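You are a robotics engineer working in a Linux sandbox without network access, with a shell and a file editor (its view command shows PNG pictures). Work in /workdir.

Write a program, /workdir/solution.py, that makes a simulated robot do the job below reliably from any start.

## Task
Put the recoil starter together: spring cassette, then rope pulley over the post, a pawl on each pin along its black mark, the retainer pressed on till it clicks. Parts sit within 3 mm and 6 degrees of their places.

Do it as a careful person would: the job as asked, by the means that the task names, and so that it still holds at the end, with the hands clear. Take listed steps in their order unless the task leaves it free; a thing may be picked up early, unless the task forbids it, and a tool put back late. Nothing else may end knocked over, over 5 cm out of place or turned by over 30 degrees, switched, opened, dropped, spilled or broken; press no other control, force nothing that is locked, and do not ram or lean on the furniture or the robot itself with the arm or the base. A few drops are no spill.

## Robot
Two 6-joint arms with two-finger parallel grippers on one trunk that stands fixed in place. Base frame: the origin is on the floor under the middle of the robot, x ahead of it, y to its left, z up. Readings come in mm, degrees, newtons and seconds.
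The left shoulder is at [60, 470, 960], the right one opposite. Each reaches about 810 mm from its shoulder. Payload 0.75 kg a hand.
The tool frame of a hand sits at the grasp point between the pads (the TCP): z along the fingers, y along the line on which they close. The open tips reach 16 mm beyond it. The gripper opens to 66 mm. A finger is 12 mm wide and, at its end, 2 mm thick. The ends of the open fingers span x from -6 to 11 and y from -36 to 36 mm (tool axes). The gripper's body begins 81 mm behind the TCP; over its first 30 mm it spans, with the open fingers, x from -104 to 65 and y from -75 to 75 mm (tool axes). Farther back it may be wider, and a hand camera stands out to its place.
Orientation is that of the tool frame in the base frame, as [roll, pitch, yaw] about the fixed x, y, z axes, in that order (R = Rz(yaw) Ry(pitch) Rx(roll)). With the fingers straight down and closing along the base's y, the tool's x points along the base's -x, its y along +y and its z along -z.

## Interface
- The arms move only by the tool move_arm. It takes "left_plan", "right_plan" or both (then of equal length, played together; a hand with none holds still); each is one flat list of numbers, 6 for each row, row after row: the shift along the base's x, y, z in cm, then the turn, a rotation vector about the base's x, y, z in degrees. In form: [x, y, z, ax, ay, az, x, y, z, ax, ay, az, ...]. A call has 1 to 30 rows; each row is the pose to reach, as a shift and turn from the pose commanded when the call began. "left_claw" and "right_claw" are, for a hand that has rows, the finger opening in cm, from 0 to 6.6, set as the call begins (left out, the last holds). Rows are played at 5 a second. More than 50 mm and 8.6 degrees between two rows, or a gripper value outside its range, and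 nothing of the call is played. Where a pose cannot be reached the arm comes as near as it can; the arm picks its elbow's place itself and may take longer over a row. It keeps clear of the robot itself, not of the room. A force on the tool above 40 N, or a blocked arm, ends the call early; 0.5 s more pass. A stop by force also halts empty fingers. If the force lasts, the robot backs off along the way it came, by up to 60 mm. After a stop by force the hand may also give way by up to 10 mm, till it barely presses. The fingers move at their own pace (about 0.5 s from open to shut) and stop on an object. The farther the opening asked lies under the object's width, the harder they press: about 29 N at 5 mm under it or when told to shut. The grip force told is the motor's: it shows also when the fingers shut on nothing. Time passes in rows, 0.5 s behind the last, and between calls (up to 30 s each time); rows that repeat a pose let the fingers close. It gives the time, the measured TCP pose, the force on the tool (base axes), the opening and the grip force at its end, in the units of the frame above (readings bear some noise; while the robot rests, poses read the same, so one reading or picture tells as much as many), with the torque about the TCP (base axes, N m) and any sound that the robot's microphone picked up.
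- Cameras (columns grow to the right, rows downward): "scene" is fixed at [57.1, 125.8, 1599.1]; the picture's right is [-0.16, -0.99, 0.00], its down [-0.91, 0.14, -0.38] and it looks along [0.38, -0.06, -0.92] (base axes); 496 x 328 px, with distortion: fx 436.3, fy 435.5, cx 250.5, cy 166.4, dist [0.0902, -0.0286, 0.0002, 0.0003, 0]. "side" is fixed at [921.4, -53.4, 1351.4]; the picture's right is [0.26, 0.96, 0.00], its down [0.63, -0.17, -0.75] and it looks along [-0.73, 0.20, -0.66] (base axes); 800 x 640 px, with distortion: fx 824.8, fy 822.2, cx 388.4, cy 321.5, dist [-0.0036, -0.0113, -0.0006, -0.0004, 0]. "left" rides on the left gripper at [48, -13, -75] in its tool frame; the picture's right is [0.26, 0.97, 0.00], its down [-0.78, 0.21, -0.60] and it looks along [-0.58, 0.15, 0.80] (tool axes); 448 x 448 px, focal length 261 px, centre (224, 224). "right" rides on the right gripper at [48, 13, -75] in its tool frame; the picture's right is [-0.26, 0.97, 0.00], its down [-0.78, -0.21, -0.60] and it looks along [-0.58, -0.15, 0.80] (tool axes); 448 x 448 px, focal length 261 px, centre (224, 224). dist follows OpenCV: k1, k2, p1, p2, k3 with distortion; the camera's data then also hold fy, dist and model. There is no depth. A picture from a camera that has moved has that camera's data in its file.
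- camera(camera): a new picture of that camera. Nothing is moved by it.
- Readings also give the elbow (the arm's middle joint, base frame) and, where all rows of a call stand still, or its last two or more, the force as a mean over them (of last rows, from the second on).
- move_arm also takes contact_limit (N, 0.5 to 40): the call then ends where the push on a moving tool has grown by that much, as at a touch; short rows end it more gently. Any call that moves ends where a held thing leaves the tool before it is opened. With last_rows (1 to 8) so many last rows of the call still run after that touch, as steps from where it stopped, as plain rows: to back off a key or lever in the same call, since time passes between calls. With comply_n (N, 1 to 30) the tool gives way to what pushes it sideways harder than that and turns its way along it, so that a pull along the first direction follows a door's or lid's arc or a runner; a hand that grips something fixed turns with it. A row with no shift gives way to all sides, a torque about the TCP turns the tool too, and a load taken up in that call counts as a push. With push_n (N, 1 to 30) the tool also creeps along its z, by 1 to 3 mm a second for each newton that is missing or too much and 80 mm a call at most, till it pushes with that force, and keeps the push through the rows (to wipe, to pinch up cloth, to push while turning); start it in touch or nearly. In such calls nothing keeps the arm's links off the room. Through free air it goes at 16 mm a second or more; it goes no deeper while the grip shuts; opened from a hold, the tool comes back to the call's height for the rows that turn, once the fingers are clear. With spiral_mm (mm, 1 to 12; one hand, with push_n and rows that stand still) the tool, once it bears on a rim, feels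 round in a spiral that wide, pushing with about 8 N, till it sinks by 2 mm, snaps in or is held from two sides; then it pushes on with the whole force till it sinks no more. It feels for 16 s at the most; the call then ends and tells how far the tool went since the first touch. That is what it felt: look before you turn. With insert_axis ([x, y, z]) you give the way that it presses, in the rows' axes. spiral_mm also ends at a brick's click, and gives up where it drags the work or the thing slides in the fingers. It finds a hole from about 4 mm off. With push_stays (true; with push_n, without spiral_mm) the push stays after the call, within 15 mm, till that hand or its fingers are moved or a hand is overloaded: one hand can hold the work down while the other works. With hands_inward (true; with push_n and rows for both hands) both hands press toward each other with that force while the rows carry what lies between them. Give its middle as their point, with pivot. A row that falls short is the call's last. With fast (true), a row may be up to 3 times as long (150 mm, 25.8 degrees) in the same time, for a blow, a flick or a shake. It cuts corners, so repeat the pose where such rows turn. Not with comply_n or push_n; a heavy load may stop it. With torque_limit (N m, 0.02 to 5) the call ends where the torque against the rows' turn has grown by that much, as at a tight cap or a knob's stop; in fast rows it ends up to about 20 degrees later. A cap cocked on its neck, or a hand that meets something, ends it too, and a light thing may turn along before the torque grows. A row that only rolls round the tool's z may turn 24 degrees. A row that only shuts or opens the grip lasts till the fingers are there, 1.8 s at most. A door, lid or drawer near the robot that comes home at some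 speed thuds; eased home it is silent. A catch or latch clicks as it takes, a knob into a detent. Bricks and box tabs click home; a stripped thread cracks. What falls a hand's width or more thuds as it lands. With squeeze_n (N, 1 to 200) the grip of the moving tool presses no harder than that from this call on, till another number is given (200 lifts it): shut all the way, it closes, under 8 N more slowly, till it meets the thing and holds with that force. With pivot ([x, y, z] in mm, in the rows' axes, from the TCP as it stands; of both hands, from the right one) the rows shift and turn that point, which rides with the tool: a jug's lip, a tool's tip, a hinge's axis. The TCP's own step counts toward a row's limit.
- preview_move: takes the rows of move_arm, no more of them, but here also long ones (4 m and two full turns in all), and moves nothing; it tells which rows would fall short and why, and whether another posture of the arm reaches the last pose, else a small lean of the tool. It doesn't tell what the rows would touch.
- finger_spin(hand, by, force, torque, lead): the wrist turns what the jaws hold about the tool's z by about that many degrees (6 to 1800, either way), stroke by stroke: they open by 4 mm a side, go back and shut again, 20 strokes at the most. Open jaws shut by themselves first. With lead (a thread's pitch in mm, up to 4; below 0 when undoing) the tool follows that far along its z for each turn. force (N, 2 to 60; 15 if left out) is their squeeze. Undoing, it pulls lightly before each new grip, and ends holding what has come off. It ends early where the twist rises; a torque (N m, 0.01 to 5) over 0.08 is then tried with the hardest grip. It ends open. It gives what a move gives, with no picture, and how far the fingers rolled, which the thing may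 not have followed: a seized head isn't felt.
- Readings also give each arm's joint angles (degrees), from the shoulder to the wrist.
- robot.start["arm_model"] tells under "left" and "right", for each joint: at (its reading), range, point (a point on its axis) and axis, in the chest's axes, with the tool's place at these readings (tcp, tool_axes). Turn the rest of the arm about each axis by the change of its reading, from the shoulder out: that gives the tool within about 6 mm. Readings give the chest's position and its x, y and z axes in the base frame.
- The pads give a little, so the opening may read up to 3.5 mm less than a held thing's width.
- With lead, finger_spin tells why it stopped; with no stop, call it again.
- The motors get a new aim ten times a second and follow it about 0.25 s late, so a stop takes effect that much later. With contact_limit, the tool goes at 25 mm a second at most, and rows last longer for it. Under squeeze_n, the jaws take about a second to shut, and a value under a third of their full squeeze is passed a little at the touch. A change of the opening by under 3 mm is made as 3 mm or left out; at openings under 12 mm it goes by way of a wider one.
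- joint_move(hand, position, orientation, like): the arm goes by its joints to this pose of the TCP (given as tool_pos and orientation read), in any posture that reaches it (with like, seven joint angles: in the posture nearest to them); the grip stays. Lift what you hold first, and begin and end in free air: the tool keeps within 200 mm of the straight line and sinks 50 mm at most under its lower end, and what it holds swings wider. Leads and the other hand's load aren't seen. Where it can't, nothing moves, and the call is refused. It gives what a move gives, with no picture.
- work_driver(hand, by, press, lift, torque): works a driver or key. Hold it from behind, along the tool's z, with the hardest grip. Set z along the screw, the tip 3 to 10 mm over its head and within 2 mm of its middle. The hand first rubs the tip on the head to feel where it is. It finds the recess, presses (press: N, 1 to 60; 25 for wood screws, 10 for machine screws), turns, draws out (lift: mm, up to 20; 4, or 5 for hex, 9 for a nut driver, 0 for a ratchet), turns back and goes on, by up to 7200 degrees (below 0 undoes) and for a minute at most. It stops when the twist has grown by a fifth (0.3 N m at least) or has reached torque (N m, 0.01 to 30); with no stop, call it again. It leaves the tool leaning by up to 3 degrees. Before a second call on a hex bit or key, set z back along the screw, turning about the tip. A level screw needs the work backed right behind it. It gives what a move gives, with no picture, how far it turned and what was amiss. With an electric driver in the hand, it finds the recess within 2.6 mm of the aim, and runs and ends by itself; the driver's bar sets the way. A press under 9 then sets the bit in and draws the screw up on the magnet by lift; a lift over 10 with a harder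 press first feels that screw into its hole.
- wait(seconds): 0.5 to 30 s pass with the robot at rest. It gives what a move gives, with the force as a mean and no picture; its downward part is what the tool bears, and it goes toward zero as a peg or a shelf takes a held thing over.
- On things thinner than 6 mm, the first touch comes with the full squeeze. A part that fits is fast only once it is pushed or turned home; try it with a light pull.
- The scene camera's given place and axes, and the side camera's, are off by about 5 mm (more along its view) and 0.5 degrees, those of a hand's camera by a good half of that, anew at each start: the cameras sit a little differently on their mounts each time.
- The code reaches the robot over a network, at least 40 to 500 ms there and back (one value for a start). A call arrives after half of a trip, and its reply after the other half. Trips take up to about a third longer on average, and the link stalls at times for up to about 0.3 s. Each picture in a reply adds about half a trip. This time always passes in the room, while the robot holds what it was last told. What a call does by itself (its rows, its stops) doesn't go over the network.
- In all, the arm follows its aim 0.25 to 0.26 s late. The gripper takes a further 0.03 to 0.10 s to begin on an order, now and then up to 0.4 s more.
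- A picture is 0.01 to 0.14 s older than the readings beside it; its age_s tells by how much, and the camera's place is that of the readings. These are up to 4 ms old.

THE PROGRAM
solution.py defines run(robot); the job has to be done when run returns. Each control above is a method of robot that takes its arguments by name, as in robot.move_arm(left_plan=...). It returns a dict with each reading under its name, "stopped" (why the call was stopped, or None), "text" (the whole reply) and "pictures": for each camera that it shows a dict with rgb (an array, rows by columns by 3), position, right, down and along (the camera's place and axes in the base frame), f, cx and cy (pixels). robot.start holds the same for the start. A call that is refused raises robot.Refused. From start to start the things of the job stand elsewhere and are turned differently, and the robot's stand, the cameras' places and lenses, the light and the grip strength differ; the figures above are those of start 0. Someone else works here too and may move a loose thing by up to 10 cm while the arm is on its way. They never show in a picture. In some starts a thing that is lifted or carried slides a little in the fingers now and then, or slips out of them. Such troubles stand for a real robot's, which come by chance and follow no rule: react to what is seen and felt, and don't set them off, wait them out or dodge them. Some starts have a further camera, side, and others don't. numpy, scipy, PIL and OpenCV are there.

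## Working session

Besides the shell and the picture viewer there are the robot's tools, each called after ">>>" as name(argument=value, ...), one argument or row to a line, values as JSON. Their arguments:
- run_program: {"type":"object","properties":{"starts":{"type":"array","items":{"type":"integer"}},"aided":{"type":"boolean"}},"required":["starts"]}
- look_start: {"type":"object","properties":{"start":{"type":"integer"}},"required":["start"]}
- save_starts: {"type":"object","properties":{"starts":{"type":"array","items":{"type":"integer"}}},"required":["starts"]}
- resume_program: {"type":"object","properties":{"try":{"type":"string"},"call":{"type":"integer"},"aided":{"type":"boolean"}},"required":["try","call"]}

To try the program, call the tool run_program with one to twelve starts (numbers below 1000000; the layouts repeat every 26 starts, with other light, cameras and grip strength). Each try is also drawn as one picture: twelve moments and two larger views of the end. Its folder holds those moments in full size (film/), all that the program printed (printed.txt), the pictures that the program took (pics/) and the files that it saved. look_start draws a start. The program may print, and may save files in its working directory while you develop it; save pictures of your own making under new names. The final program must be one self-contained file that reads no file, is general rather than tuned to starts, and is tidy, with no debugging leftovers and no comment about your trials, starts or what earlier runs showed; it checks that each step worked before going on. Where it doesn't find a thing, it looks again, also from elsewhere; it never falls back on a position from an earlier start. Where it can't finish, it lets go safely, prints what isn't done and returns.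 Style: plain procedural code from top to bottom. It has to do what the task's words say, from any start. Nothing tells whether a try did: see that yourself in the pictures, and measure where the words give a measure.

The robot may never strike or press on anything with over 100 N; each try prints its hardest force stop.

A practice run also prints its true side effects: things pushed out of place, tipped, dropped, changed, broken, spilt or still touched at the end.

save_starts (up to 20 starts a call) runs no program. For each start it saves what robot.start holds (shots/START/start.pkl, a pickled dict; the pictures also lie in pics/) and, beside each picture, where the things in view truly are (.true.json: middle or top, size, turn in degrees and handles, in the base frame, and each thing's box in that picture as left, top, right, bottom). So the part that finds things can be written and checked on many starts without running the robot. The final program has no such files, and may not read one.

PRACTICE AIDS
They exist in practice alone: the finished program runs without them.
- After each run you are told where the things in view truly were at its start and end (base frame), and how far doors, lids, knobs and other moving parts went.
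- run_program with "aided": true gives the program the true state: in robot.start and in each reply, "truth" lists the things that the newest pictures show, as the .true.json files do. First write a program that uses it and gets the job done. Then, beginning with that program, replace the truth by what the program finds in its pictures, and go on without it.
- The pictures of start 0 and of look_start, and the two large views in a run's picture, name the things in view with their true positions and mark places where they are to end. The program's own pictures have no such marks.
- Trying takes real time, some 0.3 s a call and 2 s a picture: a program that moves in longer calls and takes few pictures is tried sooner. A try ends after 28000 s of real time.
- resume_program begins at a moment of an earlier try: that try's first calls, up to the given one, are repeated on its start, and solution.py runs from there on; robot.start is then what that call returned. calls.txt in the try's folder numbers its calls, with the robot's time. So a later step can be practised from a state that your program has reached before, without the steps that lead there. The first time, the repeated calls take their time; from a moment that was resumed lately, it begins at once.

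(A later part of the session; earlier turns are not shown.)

```bash
cd /workdir; cat src/g_job.py
```

```text
# ------------------------------------------------------------------ planning

# For each part: its seat's height in the housing, and how far over the seat its hole gets tight.
SEAT = {"cassette": 4.0, "pulley": 14.0, "pawl": 37.0, "retainer": 47.0}
ENTRY = {"cassette": 42.0, "pulley": 32.0, "pawl": 9.0, "retainer": 8.0}
HOVER = 64.0                # things are carried this high, over the housing's post


def grips(kind, to_seat=True):
    """Ways to hold a part: the tool's pose on it before and after the fingers shut, the opening
    to come with and the width held. A pawl is held across its head with one flank flat on a pad.
    To be seated, that is its inner flank, or the finger would not fit in beside the post."""
    height, opening, width = {"cassette": (1.5, 66, 54.4), "pulley": (14.5, 66, 52.0),
                              "pawl": (3.5, 42, 10.5), "retainer": (6.0, 46, 20.5)}[kind]
    turns = [(spin, 0) for spin in range(0, 360, 15)]
    if kind == "pawl":
        turns = [(spin + side * PAWL_TAPER, side * skew) for spin in (0, 180)
                 for side, skew in ([(-1, 0)] if to_seat else product((-1, 1), (0, 22, 44)))]
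    holds = []
    for (spin, skew), tilt in product(turns, range(-40, 55, 5)):
        corner = 5 * abs(np.sin(np.radians(tilt)))
        tips = max(height, 1 + corner) if kind == "pawl" else height + corner
        shut = pose((0, 0, tips), spin, 180 - tilt) @ pose(-FINGERTIP)
        holds.append(SimpleNamespace(pose=pose(yaw=skew) @ shut, shut=shut, opening=opening, width=width,
                                     tilt=tilt, skew=skew))
    return holds


def seats(world, kind):
    """Where a part may go: its base, and its place on that."""
    if kind != "pawl":
        return [(world.housing, pose((0, 0, SEAT[kind]), yaw)) for yaw in range(0, 360, 15)]
    taken = [pawl.place for pawl in seated(world, "pawl")]
    return [(world.pulley, pin) for pin in PINS if all(apart(pin, place) > 10 for place in taken)]


def pin_of(pawl):
    return min(PINS, key=lambda pin: apart(pin, pawl.place))


def off_mark(pawl):
    return yaw_of(inv(pin_of(pawl)) @ pawl.place)


def seat_price(world, arm, frame, grip, solids):
    """The cost of holding a part at its seat. The camera judges best from straight above,
    and an outstretched arm is unsteady."""
    elbow = joints_for(arm, raised(frame @ grip.pose, 30))[2]
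    return (cost(world, arm, frame @ grip.pose, HAND_POINTS, solids) + ((grip.tilt + 26) / 45) ** 2
            + (max(0, 58 - elbow) / 8) ** 2)


def seat_options(world, arm, thing):
    """For each grip that will do, the easiest seat: price, grip, base and place."""
    solids, options, known = cylinders(others(world, thing)), [], {}
    places = [(base, place, base.pose @ place) for base, place in seats(world, thing.kind)]
    sequel = [0] * len(places)
    if thing.kind == "pulley":
        sequel = [min(50, *(seat_price(world, other, frame @ PINS[0], grip, solids)
                            for other in world.arms for grip in grips("pawl")[::2])) for _, _, frame in places]
    for grip in grips(thing.kind):
        prices = []
        for (_, _, frame), extra in zip(places, sequel):
            key = tuple(np.round(frame @ grip.pose, 2).ravel())
            if key not in known:
                known[key] = seat_price(world, arm, frame, grip, solids)
            prices.append(known[key] + 2 * extra)
        if min(prices) < np.inf:
            options.append((min(prices) - 2 * min(sequel), grip, *places[np.argmin(prices)][:2]))
    return options


def pick_price(world, arm, thing, grip):
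    solids = cylinders(others(world, thing))
    on_assembly = apart(thing.pose, world.housing.pose) < 25
    points = HAND_POINTS if on_assembly else hand_points(grip.opening)
    return (cost(world, arm, thing.pose @ grip.pose, points, solids) + (grip.skew / 15) ** 2
            + 0.7 * (not arm.calibrated))


def free_spots(world, thing):
    """Spots with room for a part, where the bench is known to be: between the things on it."""
    corners = [other.pose[:2, 3] for other in world.things if other.pose is not None] + world.stands
    hull = cv2.convexHull(np.array(corners + list(world.clutter[:3, :2]), np.float32))
    solids = np.vstack([cylinders(others(world, thing)), world.clutter])
    return [spot for spot in GRID[::10, ::10].reshape(-1, 2)
            if cv2.pointPolygonTest(hull, tuple(map(float, spot)), True) > RADIUS[thing.kind] - 15
            and (norm(solids[:, :2] - spot, axis=1) - solids[:, 2]).min() > RADIUS[thing.kind] + 28]


def resting_place(world, arm):
    """Where an arm can put back what it holds: where that came from, or near there."""
    thing, grasp = arm.grasp.thing, arm.grasp
    points, solids = hand_points(grasp.width + 16, (thing.kind, grasp.pose)), cylinders(others(world, thing))
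    home = thing.home[:2, 3]
    frames = [pose((*spot, arm.bench), yaw_of(thing.home) + turn)
              for spot in [home] + sorted(free_spots(world, thing), key=lambda spot: norm(spot - home))[:40]
              for turn in range(0, 360, 30)]
    return min(frames, key=lambda frame: cost(world, arm, frame @ inv(grasp.pose), points, solids)
               + norm(frame[:2, 3] - home) / 30)


def plan_relay(world, thing, endings):
    """The easiest way to set a part down where an arm can take it on to its seat."""
    solids, spots, best = cylinders(others(world, thing)), free_spots(world, thing), (np.inf,)
    for arm, (finisher, options) in product(world.arms, endings):
        picks = sorted(((pick_price(world, arm, thing, grip), grip) for grip in grips(thing.kind, False)),
                       key=lambda pick: pick[0])[:12]
        options = sorted(options, key=lambda option: option[0])[:12]
        if not options or picks[0][0] + options[0][0] > best[0]:
            continue
        spots.sort(key=lambda spot: max(distance(arm, spot) - 40, distance(finisher, spot), 480)
                   + 0.1 * norm(spot - thing.pose[:2, 3]))
        for spot, yaw in product(spots[:12:2], range(0, 360, 20)):
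            frame = pose((*spot, arm.bench), yaw)
            first, grip = min(((price + strain(arm, frame @ grip.shut), grip) for price, grip in picks),
                              key=lambda leg: leg[0])
            second, last = min(((option[0] + strain(finisher, frame @ option[1].pose), option[1])
                                for option in options), key=lambda leg: leg[0])
            price = first / 2 + min(second, 30 + distance(finisher, spot) / 20) + 0.7 * (not finisher.calibrated)
            if price < best[0] and all(clearance(world, frame @ hold.shut, hand_points(hold.opening), solids) > 10
                                       for hold in (grip, last)):
                best = price, arm, grip, None, frame
    return best


def plan(world, thing):
    """The next move of a part: arm, grip, base and place; without a base, a stop on the bench."""
    endings = [(arm, seat_options(world, arm, thing)) for arm in world.arms]
    moves = [(price + pick_price(world, arm, thing, grip), arm, grip, base, place)
             for arm, options in endings for price, grip, base, place in options]
    best = min(moves, key=lambda option: option[0], default=(np.inf,))
    easiest = min([option[0] for _, options in endings for option in options], default=np.inf)
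    if best[0] > easiest + 6:
        relay = plan_relay(world, thing, endings)
        note(' direct', best[0], 'relay', relay[0], 'easiest', easiest)
        best = relay if relay[0] + 3 < best[0] else best
    if best[0] == np.inf:
        raise Failure(f"no arm can bring the {thing.kind} to its seat")
    note('PLAN', thing.kind, best[0], best[1].side, 'tilt', best[2].tilt, 'w', best[2].width, 'relay' if best[3] is None else 'seat', best[4][:2, 3], joints_for(best[1], thing.pose @ best[2].pose))
    return best[1:]


# ------------------------------------------------------------------ handling a part

def held_pose(arm):
    return tool_of(arm) @ arm.grasp.pose


def holding(arm):
    return arm.grasp is not None and abs(arm.opening - arm.grasp.width) < 4


def rise(arm, height=HOVER):
    """Lift the fingertips, or the underside of what they hold, to a height over the bench."""
    tool = tool_of(arm)
    lowest = held_pose(arm)[2, 3] if arm.grasp else carry_points(tool, FINGERTIP)[2] - 2
    if arm.bench + height - lowest > 3:
        move(arm, raised(tool, arm.bench + height - lowest), step=9)


def take(world, arm, thing, grip):
    """Come down on a part, looking on the way, grip it and lift it."""
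    thing.measured = False
    set_opening(arm, grip.opening)
    travel(world, arm, raised(thing.pose @ grip.pose, max(35, arm.bench + HOVER - thing.pose[2, 3])))
    floor = thing.pose[2, 3] if apart(thing.pose, world.housing.pose) < RADIUS["housing"] else arm.bench
    for height, span in ((22, 18), (0, 5)):
        picture = behind(hand_picture(arm), ("post", world.housing.pose))
        keep('over_' + thing.kind, arm, picture)
        found, quality = wide_fit(picture, thing.kind, raised(thing.pose, floor - thing.pose[2, 3]), span,
                                  ON_BENCH, NEAR_YAWS.get(thing.kind, (0,)))
        note('  over', quality, to_vector(inv(thing.pose) @ found), found[2, 3] - floor)
        if quality < SEEN:
            raise Failure(f"the {thing.kind} is not where it was")
        thing.pose = level(found)
        goal = thing.pose @ grip.pose
        move(arm, raised(goal, height + 14), raised(goal, height + 2), step=8)
    settle(arm, raised(goal, 2))
    lower(arm, goal, FINGERTIP, beyond=0, press=3.5)
    note('  grip at', miss(arm, arm.joints, goal, FINGERTIP))
    in_hand = inv(tool_of(arm)) @ thing.pose
    in_hand[1, 3] = inv(grip.shut)[1, 3]
    if thing.kind == "pawl":
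        in_hand[:3, :3] = inv(grip.shut)[:3, :3]
    for _ in range(2):
        set_opening(arm, 0)
    arm.grasp = SimpleNamespace(thing=thing, pose=in_hand, prior=in_hand, width=grip.width)
    if apart(thing.pose, world.housing.pose) > RADIUS["housing"]:
        thing.home = thing.pose
        world.stands.append(thing.pose[:2, 3])
    note('  width', arm.opening)
    if not holding(arm):
        raise Failure(f"the fingers have missed the {thing.kind}")
    rise(arm)
    picture = hand_picture(arm)
    keep('held_' + thing.kind, arm, picture)
    sight_held(arm, picture)


def sight_held(arm, picture):
    """Measure how the part lies in the fingers; it may have slid."""
    grasp, tool = arm.grasp, tool_of(arm)
    kind = grasp.thing.kind
    if not holding(arm):
        raise Failure(f"the {kind} has slipped out of the fingers")
    found, quality = close_fit(picture, kind, tool @ grasp.prior, (1.5, 1.5, 0.7, 1, 1, 4))
    slid = best_fit([wide_fit(picture, kind, raised(tool @ grasp.prior, drop), 6, (5, 5, 4, 8, 8, 12),
                              NEAR_YAWS.get(kind, (0,))) for drop in (0, -4)])
    note('  held', quality, to_vector(inv(tool @ grasp.prior) @ found), 'loose', slid[1], to_vector(inv(tool @ grasp.prior) @ slid[0]))
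    if slid[1] > quality + 0.12:
        found, quality = slid
        grasp.prior = inv(tool) @ found
    if quality < 0.4:
        keep('heldbad_' + kind, arm, picture)
        raise Failure(f"the {kind} lies badly in the fingers")
    grasp.pose = inv(tool) @ found


def at_height(picture, frame, height):
    """An upright frame, slid along the line of sight to its known height."""
    sight = frame[:3, 3] - picture.camera[:3, 3]
    return pose(sight * (height - frame[2, 3]) / sight[2]) @ frame


def sight_pawl(picture, guess, span, yaws):
    """The pose of a pawl that sits on its pin, or None."""
    found, quality = wide_fit(picture, "pawl", guess, span, (2, 2, 1, 0.7, 0.7, 8), yaws)
    note('  pawl on pin', quality, to_vector(inv(guess) @ found))
    return at_height(picture, level(found, 9), guess[2, 3]) if quality > SEEN + 0.1 else None


def turned_to(frame, sightings):
    """The pulley's frame, turned so that its pins lie under the pawls that were seen."""
    turns = [wrap(bearing((inv(frame) @ found)[:, 3]) - bearing(pin_of(pawl)[:, 3])) for pawl, found in sightings]
    note('  by pawl', np.array(turns))
    return frame @ pose(yaw=np.mean(turns or [0]))


def sight_assembly(world, picture):
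    """Measure the housing and what is on it; the pulley turns freely, and so do the pawls.
    Gives the pawls that were seen."""
    housing = sight_housing(world, picture, (8, 8, 1, 0.5, 0.5, 5))
    if housing is None:
        world.housing.measured = False
        raise Failure("the housing is not where it was")
    place_housing(world, level(housing, 46))
    pulley, pawls = world.pulley, seated(world, "pawl")
    if pulley.base is None:
        return []
    picture, sightings = behind(picture, ("post", world.housing.pose)), []
    for pawl in pawls:
        found = sight_pawl(picture, pawl.pose, 4.8, range(-30, 31, 6))
        if found is not None:
            sightings.append((pawl, found))
            pawl.pose = found
    guess = turned_to(pulley.pose, sightings)
    found, quality = wide_fit(behind(picture, *[("pawl", pawl.pose) for pawl in pawls]), "pulley", guess,
                              1.2, (1, 1, 0.7, 0.5, 0.5, 8), (0,) if pawls else range(-24, 25, 3))
    note('  pulley q', quality, to_vector(inv(guess) @ found))
    found = at_height(picture, level(found, 23), guess[2, 3]) if quality > SEEN else guess
    if len(sightings) == 2:
        found = turned_to(found, sightings)
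    note('  pulley off', to_vector(inv(world.housing.pose) @ found)[:2], [np.round((inv(pin_of(pawl)) @ inv(found) @ frame)[:2, 3], 2) for pawl, frame in sightings])
    pulley.place = inv(world.housing.pose) @ found
    for pawl, frame in sightings:
        pawl.place = inv(found) @ frame
    place_housing(world, world.housing.pose)
    return [pawl for pawl, _ in sightings]


def aim(world, arm, base, place):
    """From one picture of both the part and its seat: the tool pose at which it sits."""
    picture, kind = hand_picture(arm), arm.grasp.thing.kind
    keep('aim_' + kind, arm, picture)
    sight_held(arm, picture)
    sight_assembly(world, behind(picture, (kind, held_pose(arm))))
    target = base.pose @ place
    if kind != "pawl":
        target = pose(target[:3, 3], yaw_of(held_pose(arm)))
    return target @ inv(arm.grasp.pose)


def release(arm):
    """Open the fingers and lift them away."""
    relax(arm)
    thing = arm.grasp.thing
    thing.pose, thing.measured, arm.grasp = level(held_pose(arm)), False, None
    set_opening(arm, min(WIDE_OPEN, arm.opening + (4 if thing.kind == "pawl" else 16)))
    keep('open_' + thing.kind, arm, hand_picture(arm))
    rise(arm, max(HOVER, thing.pose[2, 3] - arm.bench + 30))
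    set_opening(arm, WIDE_OPEN)


def put_down(world, arm, frame):
    """Set the held part on the bench."""
    goal = frame @ inv(arm.grasp.pose)
    travel(world, arm, raised(goal, HOVER))
    move(arm, raised(goal, 8), step=9)
    lower(arm, goal, arm.grasp.pose[:3, 3], beyond=4, press=4)
    release(arm)


def insert(world, arm, base, place):
    """Line the held part up over its post or pin and let it down; if it catches, try again."""
    kind, entry = arm.grasp.thing.kind, ENTRY[arm.grasp.thing.kind]
    travel(world, arm, raised(base.pose @ place @ inv(arm.grasp.pose), entry + 21))
    goal = aim(world, arm, base, place)
    move(arm, raised(goal, entry + 13), step=6)
    settle(arm, raised(goal, entry + 13), arm.grasp.pose[:3, 3], across=1.2)
    for along, across in ((0, 0), (0, 0), (0.9, 0), (-0.9, 0), (0, 0.9), (0, -0.9), (1.8, 0), (-1.8, 0)):
        shift = pose(pose(yaw=yaw_of(goal))[:3, :3] @ (along, across, 0))
        for _ in range(4):
            move(arm, raised(shift @ goal, entry + 4), step=3)
            settle(arm, raised(shift @ goal, entry + 4), arm.grasp.pose[:3, 3], across=0.5, upright=1.6)
            goal = aim(world, arm, base, place)
            error = miss(arm, steady_joints(arm), shift @ goal, arm.grasp.pose[:3, 3])
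            note('  lined', error)
            if norm(error[:2]) < 1 and norm(error[3:]) < 3:
                break
        height = lower(arm, shift @ goal, arm.grasp.pose[:3, 3], beyond=0.5 if kind == "pawl" else 4, press=7)
        note('  LOWERED', kind, height)
        if height < (5 if kind == "retainer" else 2.5):
            return
        move(arm, raised(tool_of(arm), entry + 4 - height), step=4, free=False)
        goal = aim(world, arm, base, place)
    raise Failure(f"the {kind} does not go on")


def turn_to_mark(world, pawl):
    """Swing a pawl round its pin: the fingers close in loosely on its tip, over the mark's."""
    solids = cylinders(others(world, pawl))
    swing = pose(yaw=off_mark(pawl) - np.clip(off_mark(pawl), -30, 30))
    place = pin_of(pawl) @ swing @ pose((PAWL_LENGTH + 2, 0, 0), PAWL_TAPER)
    arm, grip = min(product(world.arms, grips("pawl")), key=lambda way: 2 * way[0].parked
                    + seat_price(world, way[0], world.pulley.pose @ place, way[1], solids))
    use(world, arm)
    set_opening(arm, 36)
    travel(world, arm, raised(world.pulley.pose @ place @ grip.pose, 26))
    for height, across in ((12, 1.2), (1, 0.8), (1, 0.5)):
        picture = hand_picture(arm)
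        keep('pinch_pawl', arm, picture)
        sight_assembly(world, picture)
        goal = raised(world.pulley.pose @ place @ grip.pose, height)
        move(arm, goal, step=4)
        settle(arm, goal, across=across, upright=1.5)
    note('  pinch at', to_vector(inv(goal) @ tool_of(arm)))
    for opening in (14, 7, 24):
        set_opening(arm, opening)
    rise(arm)
    set_opening(arm, WIDE_OPEN)


def inspect_pawls(world):
    """See both pawls on their pins, and give the one that lies farther off its mark."""
    spot, pawls = world.housing.pose[:2, 3], seated(world, "pawl")
    arm = min(world.arms, key=lambda arm: distance(arm, spot) + 150 * arm.parked)
    use(world, arm)
    for turn in (0, 50, -50, 0):
        picture = look_at(world, arm, spot, turn, 20, 85)
        keep('inspect_pawl', arm, picture)
        seen = sight_assembly(world, picture)
        note('  MARKS', len(seen), np.array([off_mark(pawl) for pawl in pawls]))
        if len(seen) == 2:
            return max(pawls, key=lambda pawl: abs(off_mark(pawl)))
        for pawl in pawls:
            if all(pawl is not other for other in seen):
                picture = behind(picture, ("post", world.housing.pose))
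                found = sight_pawl(picture, world.pulley.pose @ pin_of(pawl), 2.4, range(-120, 121, 8))
                if found is not None:
                    pawl.place = inv(world.pulley.pose) @ found
        place_housing(world, world.housing.pose)
    for pawl in pawls:
        if all(pawl is not other for other in seen):
            pawl.base, pawl.measured = None, False
    raise Failure("a pawl is not on its pin")


def align_pawls(world):
    for count in range(8):
        pawl = inspect_pawls(world)
        if abs(off_mark(pawl)) < (3 if count < 5 else 4.5):
            return
        turn_to_mark(world, pawl)
    raise Failure("a pawl does not come to lie along its mark")


def press_home(arm):
    """Press the held retainer straight down, harder and harder, until it clicks.
    Each joint is led by as much as it gives under that push."""
    start = backward(arm.side, arm.command)
    lead = -effects(arm, arm.joints, arm.grasp.pose[:3, 3])[2] * GIVE
    commands = [forward(arm.side, start + lead * push) for push in range(0, 70, 5)]
    for count in range(1, len(commands)):
        if arm.clicked or arm.reply[arm.side + "_force"][2] > 32:
            break
        send(arm, [commands[count]] * 2)
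        note('  push', count, carry_points(held_pose(arm), (0, 0, 0)), arm.reply[arm.side + '_force'], arm.clicked)
    send(arm, commands[count - 1::-1])
    if not arm.clicked:
        raise Failure("the retainer does not click")


def check_seat(world, arm, thing, base, place):
    """Look at a part that has been let go. It counts as seated only if it lies at its place."""
    picture = hand_picture(arm)
    keep('after_' + thing.kind, arm, picture)
    sight_assembly(world, behind(picture, (thing.kind, thing.pose)))
    target = pose((base.pose @ place)[:3, 3], yaw_of(thing.pose))
    if thing.kind == "pawl":
        picture = behind(picture, ("post", world.housing.pose))
    found, quality = wide_fit(picture, thing.kind, target, 4, (3, 3, 2, 1.5, 1.5, 8), ALL_YAWS.get(thing.kind, (0,)))
    error = to_vector(inv(target) @ found)
    note('  CHECK', thing.kind, quality, error)
    if quality < SEEN - 0.1:
        raise Failure(f"the {thing.kind} is not to be seen at its place")
    thing.pose, thing.measured = level(found), True
    if norm(error[:3]) > 2.7 or norm(error[3:5]) > 4:
        raise Failure(f"the {thing.kind} does not lie at its place")
    thing.pose = at_height(picture, thing.pose, target[2, 3])
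    thing.base, thing.place = base, inv(base.pose) @ thing.pose


# ------------------------------------------------------------------ the job

def recover(world, arm):
    """After a mishap, put back what a hand still holds and lift the hand clear."""
    if arm.parked:
        return
    set_opening(arm, 0 if holding(arm) else min(WIDE_OPEN, arm.opening + 16))
    if holding(arm) and arm.grasp.thing.base is None:
        rise(arm)
        if not world.housing.measured:
            survey(world)
        put_down(world, arm, resting_place(world, arm))
    elif holding(arm):
        release(arm)
    arm.grasp = None
    rise(arm)


def let_go(world, arm):
    """Set down what a hand holds right where it is."""
    if holding(arm):
        frame = held_pose(arm)
        lower(arm, raised(tool_of(arm), arm.bench - frame[2, 3]), arm.grasp.pose[:3, 3], beyond=4, press=5)
        release(arm)
    arm.grasp = None
    rise(arm)


def install(world, kind):
    """Bring a part of this kind to its seat."""
    if not world.housing.measured:
        find_housing(world)
    if kind == "retainer":
        align_pawls(world)
    for _ in range(4):
        thing = find(world, kind)
        arm, grip, base, place = plan(world, thing)
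        use(world, arm)
        take(world, arm, thing, grip)
        if base is not None:
            break
        put_down(world, arm, place)
    else:
        raise Failure(f"the {kind} cannot be brought within reach")
    arm.clicked = False
    insert(world, arm, base, place)
    if kind == "retainer":
        press_home(arm)
        thing.base, thing.place = base, place
    release(arm)
    check_seat(world, arm, thing, base, place)


def to_do(world):
    return [thing.kind for thing in sorted(world.things[1:], key=lambda thing: SEAT[thing.kind]) if thing.base is None]


def attempt(step, *arguments):
    """Whether a step has worked; if not, the reason is printed."""
    try:
        step(*arguments)
        return True
    except (Failure, arguments[0].robot.Refused) as trouble:
        print(f"Trouble: {trouble}.")
        return False


def run(robot):
    world, failures = new_world(robot), 0
    while to_do(world) and failures < 3:
        if attempt(install, world, to_do(world)[0]):
            failures = 0
        else:
            failures += 1
            for arm in world.arms:
                attempt(recover, world, arm) or attempt(let_go, world, arm)
    for arm in world.arms:
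        attempt(park, world, arm)
    print("Not done: " + ", ".join(to_do(world)) if to_do(world) else "The starter is assembled.")
```

```bash
cd /workdir; cat src/c_see.py src/d_find.py src/z_dev.py src/build.sh ed.py
```

```text
# ------------------------------------------------------------------ the parts

BENCH_HEIGHT = 702.0        # first guess; each arm measures it
PIN_RADIUS, MARK_ANGLE = 17.0, 101.9
PAWL_HEAD, PAWL_TIP, PAWL_LENGTH = 6.1, 2.55, 19.0
PAWL_TAPER = np.degrees(np.arcsin((PAWL_HEAD - PAWL_TIP) / PAWL_LENGTH))
PINS = [pose(yaw=turn) @ pose((PIN_RADIUS, 0, 23), MARK_ANGLE) for turn in (0, 180)]

# upright cylinders that make up each thing: x, y, radius, bottom, top
BODY = {
    "housing": [(0, 0, 66, 0, 23), (0, 72, 34, 0, 28), (0, 0, 7, 0, 55)],
    "post": [(0, 0, 7, 37, 46), (0, 0, 4.5, 46, 55)],
    "cassette": [(0, 0, 27.5, 0, 10)],
    "pulley": [(0, 0, 39, 0, 13.3), (0, 0, 26.6, 13, 23), (17, 0, 2.5, 23, 32), (-17, 0, 2.5, 23, 32)],
    "pawl": [(0, 0, 6.2, 0, 9), (7, 0, 5, 0, 9), (13, 0, 3.9, 0, 9), (19, 0, 2.7, 0, 9)],
    "retainer": [(0, 0, 21, 0, 3), (0, 0, 11, 3, 14)],
}

# An edge is a row of: point, tangent, outward direction, colour channel, sign of the
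# channel's step outward (0: either), and the side of the thing on which it shows.
LIGHT, RED, WARM = 0, 1, 2
ANY, NEAR, FAR, FOOT = range(4)


def outline(points, outward, z, channel, sign, side=ANY):
    ones = np.ones(len(points))
    return np.c_[points, z * ones, -outward[:, 1], outward[:, 0], 0 * ones, outward, 0 * ones,
                 np.outer(ones, (channel, sign, side))]


def ring(radius, count):
    outward = heading((np.arange(count) + 0.5) * 360 / count)
    return radius * outward, outward


def teardrop(head, tip, length, frame=np.eye(4)):
    flank = np.degrees(np.arccos((head - tip) / length))
    shares = (np.arange(12) + 0.5) / 12
    angles = np.r_[flank + shares * (360 - 2 * flank), flank * np.linspace(-0.85, 0.85, 7),
                   [flank] * 12, [-flank] * 12]
    along = np.r_[np.zeros(12), np.ones(7), shares, shares][:, None]
    points = along * (length, 0) + (head + (tip - head) * along) * heading(angles)
    return points @ frame[:2, :2].T + frame[:2, 3], heading(angles) @ frame[:2, :2].T


def vents():
    along = np.array([39.4, 42.7, 46, 39.4, 42.7, 46, 36.1, 49.35])
    outward = np.array([(0, 1)] * 3 + [(0, -1)] * 3 + [(-1, 0), (1, 0)])
    points = np.c_[along, 1.53 * outward[:, 1]]
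    turns = [pose(yaw=angle)[:2, :2].T for angle in range(0, 360, 15)]
    return np.vstack([points @ t for t in turns]), np.vstack([outward @ t for t in turns])


def flanks(radius, heights, eye, channel):
    """The outlines of a dark upright cylinder as seen from the eye."""
    spread = np.degrees(np.arccos(min(1, radius / norm(eye[:2]))))
    return np.array([(*radius * out, z, 0, 0, 1, *out, 0, channel, 1, ANY)
                     for out in heading(bearing(eye) + np.array([spread, -spread])) for z in heights])


EDGES = {
    "housing": np.vstack([
        outline(*ring(55.7, 72), 22, RED, -1, FAR), outline(*ring(55.7, 72), 22, LIGHT, 0, NEAR),
        outline(*ring(52.1, 72), 22, LIGHT, 1, FAR), outline(*ring(52.1, 72), 22, LIGHT, 0, NEAR),
        outline(*vents(), 4, RED, 1), outline(*ring(3.3, 12), 55, LIGHT, 0)]),
    "cassette": np.vstack([
        outline(*ring(27.4, 72), 10.2, LIGHT, 0, FAR), outline(*ring(27.5, 72), 0, LIGHT, 0, FOOT),
        outline(*ring(7.6, 32), 10.2, LIGHT, 1)]),
    "pulley": np.vstack([
        outline(*ring(38.9, 60), 13.3, LIGHT, 0), outline(*ring(26.6, 48), 23, LIGHT, -1),
        outline(*ring(7.6, 20), 23, LIGHT, 1),
        *[outline(*teardrop(6.6, 3.0, 18.9, pin), 23, LIGHT, 1) for pin in PINS]]),
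    "pawl": np.vstack([
        outline(*teardrop(PAWL_HEAD, PAWL_TIP, PAWL_LENGTH), 9, WARM, -1, FAR),
        outline(*teardrop(PAWL_HEAD, PAWL_TIP, PAWL_LENGTH), 9, LIGHT, 0, NEAR),
        outline(*teardrop(PAWL_HEAD, PAWL_TIP, PAWL_LENGTH), 0, WARM, -1, FOOT),
        outline(*ring(2.93, 16), 9, LIGHT, 1)]),
    "retainer": np.vstack([
        outline(*ring(20.9, 56), 2.9, WARM, -1, FAR), outline(*ring(20.9, 56), 2.9, LIGHT, 0, NEAR),
        outline(*ring(20.9, 56), 0, WARM, -1, FOOT), outline(*ring(10.95, 32), 14, LIGHT, 0),
        outline(*ring(10.95, 32), 2.9, LIGHT, 1, NEAR), outline(*ring(4.95, 20), 14, LIGHT, 1)]),
}

EDGES["coils"] = np.vstack([EDGES["cassette"], *[
    outline(*ring(11.35 + 1.991 * coil + 0.43 * sign, 16 + coil), 10.2, LIGHT, sign)
    for coil in range(8) for sign in (1, -1)]])

# edges of the left hand's open fingers in the tool frame: from, to, outward, samples
FINGER_LINES = [
    ((10.09, -33.4, 14.47), (20.04, -40, -20.22), (1, 0, 0), 14),
    ((6.32, -32.83, 16.3), (0.38, -32.76, 16.3), (0, 1, 0), 6),
    ((-1.67, -33, 13.72), (-6.17, -33, -40.1), (-1, 0, 0), 14),
    ((8.67, 35.3, 16.49), (17.72, 40, -16.47), (1, 0, 0), 14),
    ((6.08, 32.66, 16.3), (0.32, 32.65, 16.3), (0, -1, 0), 6),
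    ((-2.4, 33, 11.77), (-11.28, 33, -30.85), (-1, 0, 0), 14)]
EDGES["left"] = np.array([(*point, *np.subtract(b, a) / norm(np.subtract(b, a)), *out, LIGHT, 1, ANY)
                          for a, b, out, count in FINGER_LINES for point in np.linspace(a, b, count)])
EDGES["right"] = EDGES["left"] * [1, -1, 1, 1, -1, 1, 1, -1, 1, 1, 1, 1]
FINGER = np.array([(-1.9, 0, 16.4), (8.4, 0, 16.4), (8.4, 2, 16.4), (-23, 5.6, -50), (29, 11, -50),
                   (18, 30, -50), (-23, 30, -50)])


def visible_edges(kind, eye):
    """The edges of a thing that it does not hide itself from an eye in its own frame."""
    edges = EDGES[kind]
    if kind == "housing":
        edges = np.vstack([edges, flanks(7, np.linspace(7, 42, 12), eye, RED)])
    elif kind == "retainer":
        edges = np.vstack([edges, flanks(10.95, np.linspace(5, 12, 5), eye, LIGHT)])
    flat, z, sight = edges[:, :2], edges[:, 2:3], eye - edges[:, :3]
    facing = (sight * edges[:, 6:9]).sum(1) / norm(sight, axis=1)
    shown = np.choose(edges[:, 11].astype(int), [True, facing > 0.15, facing < 0, facing >= 0])
    slope = sight[:, :2] / sight[:, 2:]
    if kind == "housing":
        shown &= (z[:, 0] > 21) | (norm(flat + slope * (22 - z), axis=1) < 51)
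    for x, y, radius, bottom, top in {"housing": BODY["housing"][2:], "pulley": BODY["pulley"][1:],
                                      "retainer": BODY["retainer"][1:]}.get(kind, []):
        offset = flat - (x, y)
        rise = -(offset * slope).sum(1, keepdims=True) / ((slope ** 2).sum(1, keepdims=True) + 1e-9)
        rise = np.clip(rise, np.maximum(bottom - z, 0), np.maximum(top - z, 0))
        shown &= ~((z[:, 0] < top - 1) & (norm(offset, axis=1) > radius + 0.7)
                   & (norm(offset + slope * rise, axis=1) < radius + 0.7))
    return edges[shown]


# ------------------------------------------------------------------ measuring in pictures

def prepare(raw):
    """A picture with its camera's pose, its colour channels and a mask of hidden pixels."""
    u, _, vt = np.linalg.svd(np.c_[raw["right"], raw["down"], raw["along"]])
    red, green, blue = cv2.split((raw["rgb"].astype(np.float32) / 255) ** 2.2)
    return SimpleNamespace(
        rgb=raw["rgb"], camera=rigid(u @ vt, raw["position"]), hidden=np.zeros(red.shape, np.uint8),
        focal=np.array([raw["f"], raw.get("fy", raw["f"])]), dist=raw.get("dist", (0, 0)),
        centre=np.array([raw["cx"], raw["cy"]]) - 0.5,
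        channels=[(red + green + blue) / 3, red - (green + blue) / 2, red - 2 * blue])


def project(picture, frame, points):
    """The pixels of points that are given in a frame."""
    seen = carry_points(inv(picture.camera) @ frame, points)
    flat = seen[..., :2] / np.maximum(seen[..., 2:], 1)
    square = np.minimum((flat ** 2).sum(-1, keepdims=True), 2)
    return flat * (1 + picture.dist[0] * square + picture.dist[1] * square ** 2) * picture.focal + picture.centre


def hide_hull(mask, pixels):
    hull = cv2.convexHull(np.round(pixels).astype(np.int32))
    cv2.fillConvexPoly(mask, hull, 1)
    cv2.polylines(mask, [hull], True, 1, 5)


def behind(picture, *things):
    """A copy of the picture in which what these things cover counts as hidden."""
    copy = SimpleNamespace(**{**vars(picture), "hidden": picture.hidden.copy()})
    for kind, frame in things:
        for x, y, radius, bottom, top in BODY[kind]:
            points = [(*point, z) for point in ring(radius, 24)[0] + (x, y) for z in (bottom, top)]
            hide_hull(copy.hidden, project(picture, frame, points))
    return copy


def hand_picture(arm):
    """A new picture of an arm's camera, with the fingers hidden."""
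    picture = prepare(arm.robot.camera(camera=arm.side)["pictures"][arm.side])
    tool = tool_of(arm)
    picture.camera = tool @ arm.mount
    for way in (1, -1):
        finger = (FINGER + (0, arm.opening / 2 + (1.2 if arm.grasp else 0), 0)) * (1, way, 1)
        hide_hull(picture.hidden, project(picture, tool, finger))
    return picture


def edges_in_view(picture, kind, frame):
    """A thing's edges that can be seen, with their pixels and outward normals in the picture."""
    edges = visible_edges(kind, (inv(frame) @ picture.camera)[:3, 3])
    pixels, ahead, outside = (project(picture, frame, edges[:, :3] + step)
                              for step in (0, 0.01 * edges[:, 3:6], 0.01 * edges[:, 6:9]))
    normals = (ahead - pixels)[:, ::-1] * (-1, 1)
    normals /= norm(normals, axis=1, keepdims=True) + 1e-12
    normals[(normals * (outside - pixels)).sum(1) < 0] *= -1
    keep = ((pixels > 4) & (pixels < np.array(picture.hidden.shape[::-1]) - 5)).all(1)
    columns, rows = np.round(pixels[keep]).astype(int).T
    keep[keep] = picture.hidden[rows, columns] == 0
    return edges[keep], pixels[keep], normals[keep]


def seek_edges(picture, edges, pixels, normals, reach):
    """For each edge, how far along its normal the picture shows it, and how clearly."""
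    steps, index = np.arange(-reach - 1, reach + 1.01, 0.5), np.arange(len(edges))
    samples = 0
    for aside in (-0.7, 0, 0.7):
        grid = (pixels + aside * normals[:, ::-1] * (-1, 1))[:, None] + normals[:, None] * steps[:, None]
        samples += np.stack([cv2.remap(channel, grid.astype(np.float32), None, cv2.INTER_CUBIC)
                             for channel in picture.channels]) / 3
    profile = samples[edges[:, 9].astype(int), index]
    slope = (profile[:, 2:] - profile[:, :-2]) / (samples[LIGHT].mean(1, keepdims=True) + 0.01)
    slope = np.where(edges[:, 10:11] == 0, np.abs(slope), slope * edges[:, 10:11])
    middle = slope[:, 1:-1]
    merit = ((middle >= slope[:, 2:]) & (middle > slope[:, :-2])) * np.sqrt(np.maximum(middle, 0))
    best = (merit * np.exp(-0.5 * (steps[2:-2] / reach) ** 2)).argmax(1)
    before, peak, after = (slope[index, best + k] for k in range(3))
    found = merit.max(1) > 0
    offsets = steps[best + 2] + 0.25 * (before - after) / np.minimum(before - 2 * peak + after, -1e-9)
    return np.where(found, offsets, 0), np.where(found, peak, 0)


def fit(picture, kind, guess, doubt, reaches=(5, 3, 2, 2, 1.5, 1.5), start=None):
    """Draw a thing's pose onto its edges in the picture. doubt tells how far each of the six
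    numbers of the guess may be off. Gives the pose and its quality: the share of edges that
    agree, less if the pose has strayed beyond belief."""
    frame = guess if start is None else start
    for reach in reaches:
        edges, pixels, normals = edges_in_view(picture, kind, frame)
        if len(edges) < 20:
            return guess, 0.0
        offsets, strength = seek_edges(picture, edges, pixels, normals, reach)
        shift = np.stack([((project(picture, frame, edges[:, :3] + 0.01 * axis) - pixels) * normals).sum(1)
                          for axis in np.eye(3)], 1) / 0.01
        effect = np.c_[shift, np.radians(np.cross(edges[:, :3], shift))]
        pull, strayed = (0.4 * reach / np.array(doubt)) ** 2, to_vector(inv(guess) @ frame)
        trust, change = np.clip(strength / 0.15, 0, 1) * (strength > 0.03), np.zeros(6)
        for power in (1, 1, 1, 2, 2, 2):
            weights = trust / (1 + ((offsets - effect @ change) / (reach / 4)) ** 2) ** power
            change = np.linalg.solve(effect.T * weights @ effect + np.diag(pull),
                                     effect.T * weights @ offsets - pull * strayed)
        frame = frame @ from_vector(change)
    excess = max(0, norm(to_vector(inv(guess) @ frame) / doubt) - 2.5)
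    return frame, np.mean((np.abs(offsets - effect @ change) < 0.7) & (trust > 0)) - 0.15 * excess


def search(picture, kind, guess, span, yaws=(0,)):
    """Slide and turn a thing in its plane; gives the few poses at which its edges match best."""
    light = cv2.GaussianBlur(picture.channels[LIGHT], (0, 0), 4) + 0.01
    slopes = np.stack([np.dstack(np.gradient(cv2.GaussianBlur(channel, (0, 0), 1.6))[::-1])
                       for channel in picture.channels]) / light[..., None]
    slopes *= (picture.hidden == 0)[..., None] / np.sqrt((slopes ** 2).sum(-1, keepdims=True) + 0.0016)
    steps = np.linspace(-span, span, 2 * int(span / 1.2) + 1)
    shifts = np.array([(x, y, 0) for x in steps for y in steps])
    scores = np.full((len(yaws), len(shifts)), -1.0)
    for row, yaw in zip(scores, yaws):
        frame = guess @ pose(yaw=yaw)
        edges, _, normals = edges_in_view(picture, kind, frame)
        if len(edges):
            pixels = np.round(project(picture, frame, edges[:, :3] + shifts[:, None])).astype(int)
            pixels = pixels.clip(0, np.array(light.shape[::-1]) - 1)
            match = (slopes[edges[:, 9].astype(int), pixels[..., 1], pixels[..., 0]] * normals).sum(-1)
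            row[:] = np.where(edges[:, 10] == 0, np.abs(match) / 2, match * edges[:, 10]).sum(1) / (len(edges) + 20)
    found = []
    while len(found) < 3 and scores.max() > -2:
        turn, shift = np.unravel_index(scores.argmax(), scores.shape)
        found.append(guess @ pose(yaw=yaws[turn]) @ pose(shifts[shift]))
        scores[np.outer(np.abs(np.array(yaws) - yaws[turn]) < 25, norm(shifts - shifts[shift], axis=1) < 3)] = -2
    return found


def best_fit(fits):
    return max(fits, key=lambda found: found[1])


def close_fit(picture, kind, guess, doubt):
    """Fit a thing near a good guess. From close by, the cassette's coils help its faint outline."""
    found = fit(picture, kind, guess, doubt)
    if kind != "cassette" or norm(picture.camera[:3, 3] - guess[:3, 3]) > 205:
        return found
    return best_fit([fit(picture, "coils", guess, doubt, (2, 1.5, 1.5, 1.5), start @ pose((x, y, 0)))
                     for start in (guess, found[0]) for x, y in ((0, 0), (1, 0), (-1, 0), (0, 1), (0, -1))])


def wide_fit(picture, kind, guess, span, doubt, yaws=(0,)):
    """Search for a thing round a rough guess, then fit it."""
    best = guess, 0.0
    for candidate in search(picture, kind, guess, span, yaws):
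        if best[1] < 0.85:
            best = best_fit([best, close_fit(picture, kind, candidate, doubt)])
    return best


def find_mount(arm, pictures):
    """The camera's true place on the hand, from the edges of the open fingers. These are dark
    and stay put, so they stand out in the lightest pixels of several pictures."""
    lightest = SimpleNamespace(**vars(pictures[0]))
    lightest.camera, lightest.hidden = arm.given_mount, 0 * lightest.hidden
    lightest.channels = [np.max([picture.channels[LIGHT] for picture in pictures], 0)]
    fingers, quality = best_fit([fit(lightest, arm.side, pose(shift), (4, 4, 4, 0.3, 0.3, 0.3), (10, 6, 4, 2, 1.5))
                                 for shift in product((0, -5, 5), repeat=3)])
    note('mount', quality, to_vector(fingers))
    return inv(fingers) @ arm.given_mount, quality


# ------------------------------------------------------------------ finding things

CELL = 2.0
GRID = np.stack(np.meshgrid(np.arange(160, 820, CELL), np.arange(-440, 560, CELL), indexing="ij"), -1)


def within(spot, radius):
    return norm(GRID - spot, axis=2) < radius


def plan_view(picture, height):
    """What lies at a height over the bench, as seen from above: its lightness, its redness and
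    its blueness, each against the usual value, and the share of it that the picture shows."""
    points = np.dstack([GRID, np.full(GRID.shape[:2], BENCH_HEIGHT + height)])
    pixels = project(picture, np.eye(4), points).astype(np.float32)
    sight = points - picture.camera[:3, 3]
    shown = cv2.remap(1 - picture.hidden, pixels, None, cv2.INTER_NEAREST) > 0
    shown &= (sight @ picture.camera[:3, 2] > 40) & (-sight[..., 2] > 0.35 * norm(sight, axis=2))
    blur = 0.9 * picture.focal[0] / (picture.camera[2, 3] - BENCH_HEIGHT)
    colours = np.log(cv2.GaussianBlur(picture.rgb.astype(np.float32), (0, 0), blur) + 4)
    red, green, blue = cv2.split(cv2.remap(colours, pixels, None, cv2.INTER_LINEAR))
    layers = [(red + green + blue) / 3, red - green, blue - green]
    if shown.any():
        layers = [layer - np.median(layer[shown]) for layer in layers]
    return [layer * shown for layer in layers] + [shown.astype(np.float32)]


def stencil(radius):
    steps = CELL * np.arange(-(radius // CELL), radius // CELL + 1)
    return np.stack(np.meshgrid(steps, steps, indexing="ij"), -1)


def ring_mean(layer, inner, outer):
    distance = norm(stencil(outer), axis=2)
    kernel = (distance >= inner) & (distance <= outer)
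    return cv2.filter2D(layer, -1, kernel / kernel.sum())


def ramp(layer, low, high):
    return np.clip((layer - low) / (high - low), 0, 1)


def stands_out(layer, inner, outer, gap):
    """By how much a ring or disc exceeds its surroundings, even their higher parts."""
    around = [ring_mean(value, outer + gap, outer + gap + 8) for value in (layer, layer ** 2)]
    return ring_mean(layer, inner, outer) - around[0] - 0.7 * np.sqrt(np.maximum(around[1] - around[0] ** 2, 0))


def red_paint(view):
    return ramp(view[1] + view[2].clip(max=0), 0.1, 0.35)


def black_paint(view):
    return ramp(-view[0], 0.1, 0.5) * (1 - red_paint(view))


def likeness(picture, kind):
    """How much each spot of the bench looks like a kind of thing; about 1 for a clear one."""
    light, red, blue, shown = view = plan_view(picture, {"housing": 14, "pulley": 23}.get(kind, 7))
    if kind == "housing":
        paint = red_paint(view) + 0.3 * (1 - shown)
        return (ring_mean(paint, 47, 58) - ring_mean(paint, 70, 82)) / 0.75
    if kind == "retainer":
        return stands_out(ramp(-blue - red.clip(min=0), 0, 0.4), 8, 18, 8) / 0.7
    if kind == "pawl":
        return stands_out(ramp(np.minimum(1.5 * red, -blue), 0, 0.5), 0, 6, 11) / 0.6
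    if kind == "cassette":
        steel = stands_out((blue - red).clip(-0.05, 0.2), 9, 24, 8) / 0.1
        return np.minimum(steel, 1) * (0.4 + 0.6 * ramp(ring_mean(light, 11, 20) - ring_mean(light, 0, 5), -0.05, 0.2))
    spots, light = stencil(26), light.clip(-1, 0.5)
    inside = norm(spots, axis=2) <= 26
    spread = np.sqrt(np.maximum(ring_mean(light ** 2, 0, 26) - ring_mean(light, 0, 26) ** 2, 0) + 0.02)
    best = 0
    for yaw in range(0, 180, 15):
        marks = [(0, 0, 7.6)] + [(*(pose(yaw=yaw) @ pin @ (x, 0, 0, 1))[:2], radius)
                                 for pin in PINS for x, _, radius, _, _ in BODY["pawl"]]
        white = np.min([norm(spots - (x, y), axis=2) > radius for x, y, radius in marks], 0)
        kernel = inside * (white - white[inside].mean()) / white[inside].std() / inside.sum()
        best = np.maximum(best, cv2.filter2D(light, -1, kernel))
    return best / spread / 0.7


def clutter_likeness(picture):
    """Evidence for and against the bottle, the funnel and a carton at each spot."""
    foot, middle, shoulder, cap = (plan_view(picture, height) for height in (6, 72, 135, 194))
    disc = (norm(stencil(30), axis=2) <= 30).astype(np.uint8)

    def solid(view):
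        return cv2.morphologyEx(red_paint(view), cv2.MORPH_CLOSE, disc)

    def brown(view):
        return ramp(view[1] - view[2], 0, 0.25) * (1 - red_paint(view))

    def vote(colour, view, radius):
        return ring_mean((2 * colour(view) - 1) * view[3], 0, radius)

    return {"bottle": (sum(vote(solid, view, 34) for view in (foot, middle, shoulder)) + vote(black_paint, cap, 16)) / 4,
            "funnel": vote(red_paint, foot, 44) - 2 * ring_mean(solid(foot), 52, 62),
            "carton": (vote(brown, foot, 52) + vote(brown, middle, 52)) / 2}


def handle_yaw(picture, spot):
    """The housing's yaw, from the black starter handle at its side."""
    view = plan_view(picture, 18)
    black = black_paint(view) * ramp(-view[0], 0.3, 1)
    outward = norm(GRID - spot, axis=2)
    near = (outward > 66) & (outward < 90)
    ways = (GRID - spot)[near] / outward[near, None]
    return max(range(0, 360, 5), key=lambda yaw: black[near][ways @ heading(yaw + 90) > 0.93].sum())


def peaks(scores, spacing, least, count=4):
    """The best spots of a map, in their order, as pairs of score and place."""
    scores, found = scores.copy(), []
    while len(found) < count and scores.max() > least:
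        spot = GRID.reshape(-1, 2)[scores.argmax()]
        found.append((scores.max(), spot))
        scores[within(spot, spacing)] = 0
    return found




import pickle, time, traceback, os
np.set_printoptions(precision=2, suppress=True, linewidth=200)
LOG, NOTES, T0 = [], [], time.time()
def note(*a):
    NOTES.append(' '.join(str(np.round(x, 2) if isinstance(x, (float, np.floating, np.ndarray)) else x) for x in a))
note.moves = []
def keep(name, arm, picture):
    LOG.append((name, arm.side, SimpleNamespace(**{k: v for k, v in vars(picture).items() if k != 'channels'}), tool_of(arm), arm.opening, arm.grasp and arm.grasp.prior, snap(WORLD[0])))
    note(f'  [{len(LOG) - 1} {name} t={arm.reply["time"]}]')
def snap(world):
    robot = world.robot
    world.robot = None
    for arm in world.arms: arm.robot = None; arm.reply = {k: v for k, v in arm.reply.items() if k != 'pictures'}
    data = pickle.dumps(world)
    world.robot = robot
    for arm in world.arms: arm.robot = robot
    return data
class Counted:
    def __init__(self, robot): self._r, self.n = robot, 0
    def __getattr__(self, name):
        value = getattr(self._r, name)
        if name in ('start', 'Refused'): return value
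        def call(**k):
            self.n += 1
            reply = value(**k)
            heard = [l for l in reply['text'].split('\n') if l.startswith(('heard', 'stopped'))]
            if heard: note('   HEARD', self.n, reply.get('time'), heard)
            return reply
        return call
_run, _print, _new_world, _install, WORLD = run, print, new_world, install, []
def print(*a):
    note('PRINT', *a); _print(str(a[0])[:110])
def new_world(robot):
    if robot.start['time'] > 1:
        path = open('/workdir/resume.txt').read().strip()
        world = pickle.load(open('/workdir/runs/' + path, 'rb')); world.robot = robot
        robot.n = int(path.split('_')[-1][:-4])
        for arm in world.arms: arm.robot = robot
    else:
        world = _new_world(robot)
    WORLD.append(world)
    return world
def install(world, kind):
    open(f'w_{kind}_{world.robot.n}.pkl', 'wb').write(snap(world))
    note('INSTALL', kind, 'call', world.robot.n)
    _install(world, kind)
def run(robot):
    try:
        _run(Counted(robot))
    except Exception:
        note(traceback.format_exc()); raise
    finally:
        note('real', time.time() - T0, 'cpu', time.process_time())
        pickle.dump(LOG, open('log.pkl', 'wb')); pickle.dump(note.moves, open('moves.pkl', 'wb')); open('notes.txt', 'w').write('\n'.join(NOTES) + '\n')
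#!/bin/bash
cd /workdir/src
if [ "$1" = final ]; then cat a_geo.py b_move.py c_see.py d_find.py e_plan.py f_look.py g_job.py | grep -vE '^\s*(note|keep)[(.]' > ../solution.py
else cat a_geo.py b_move.py c_see.py d_find.py e_plan.py f_look.py g_job.py z_dev.py > ../solution.py; fi
python -m pyflakes ../solution.py 2>/dev/null; python -c "import ast;ast.parse(open('../solution.py').read())"; wc -l ../solution.py
def sub(f,a,b):
    f='src/'+f; s=open(f).read(); assert s.count(a)==1,(f,a,s.count(a)); open(f,'w').write(s.replace(a,b))
def func(f,name,new):
    import re
    f='src/'+f; s=open(f).read()
    m=re.search(r'^def '+name+r'\(.*?(?=^\S|\Z)',s[:],re.S|re.M)
    a=m.start(); rest=s[a+4:]
    n=re.search(r'\n\n\n|\n*\Z',rest)
    b=a+4+n.start()
    s=s[:a]+new.strip('\n')+s[b:] if new.strip() else s[:a]+s[b+3:]
    open(f,'w').write(s)
```

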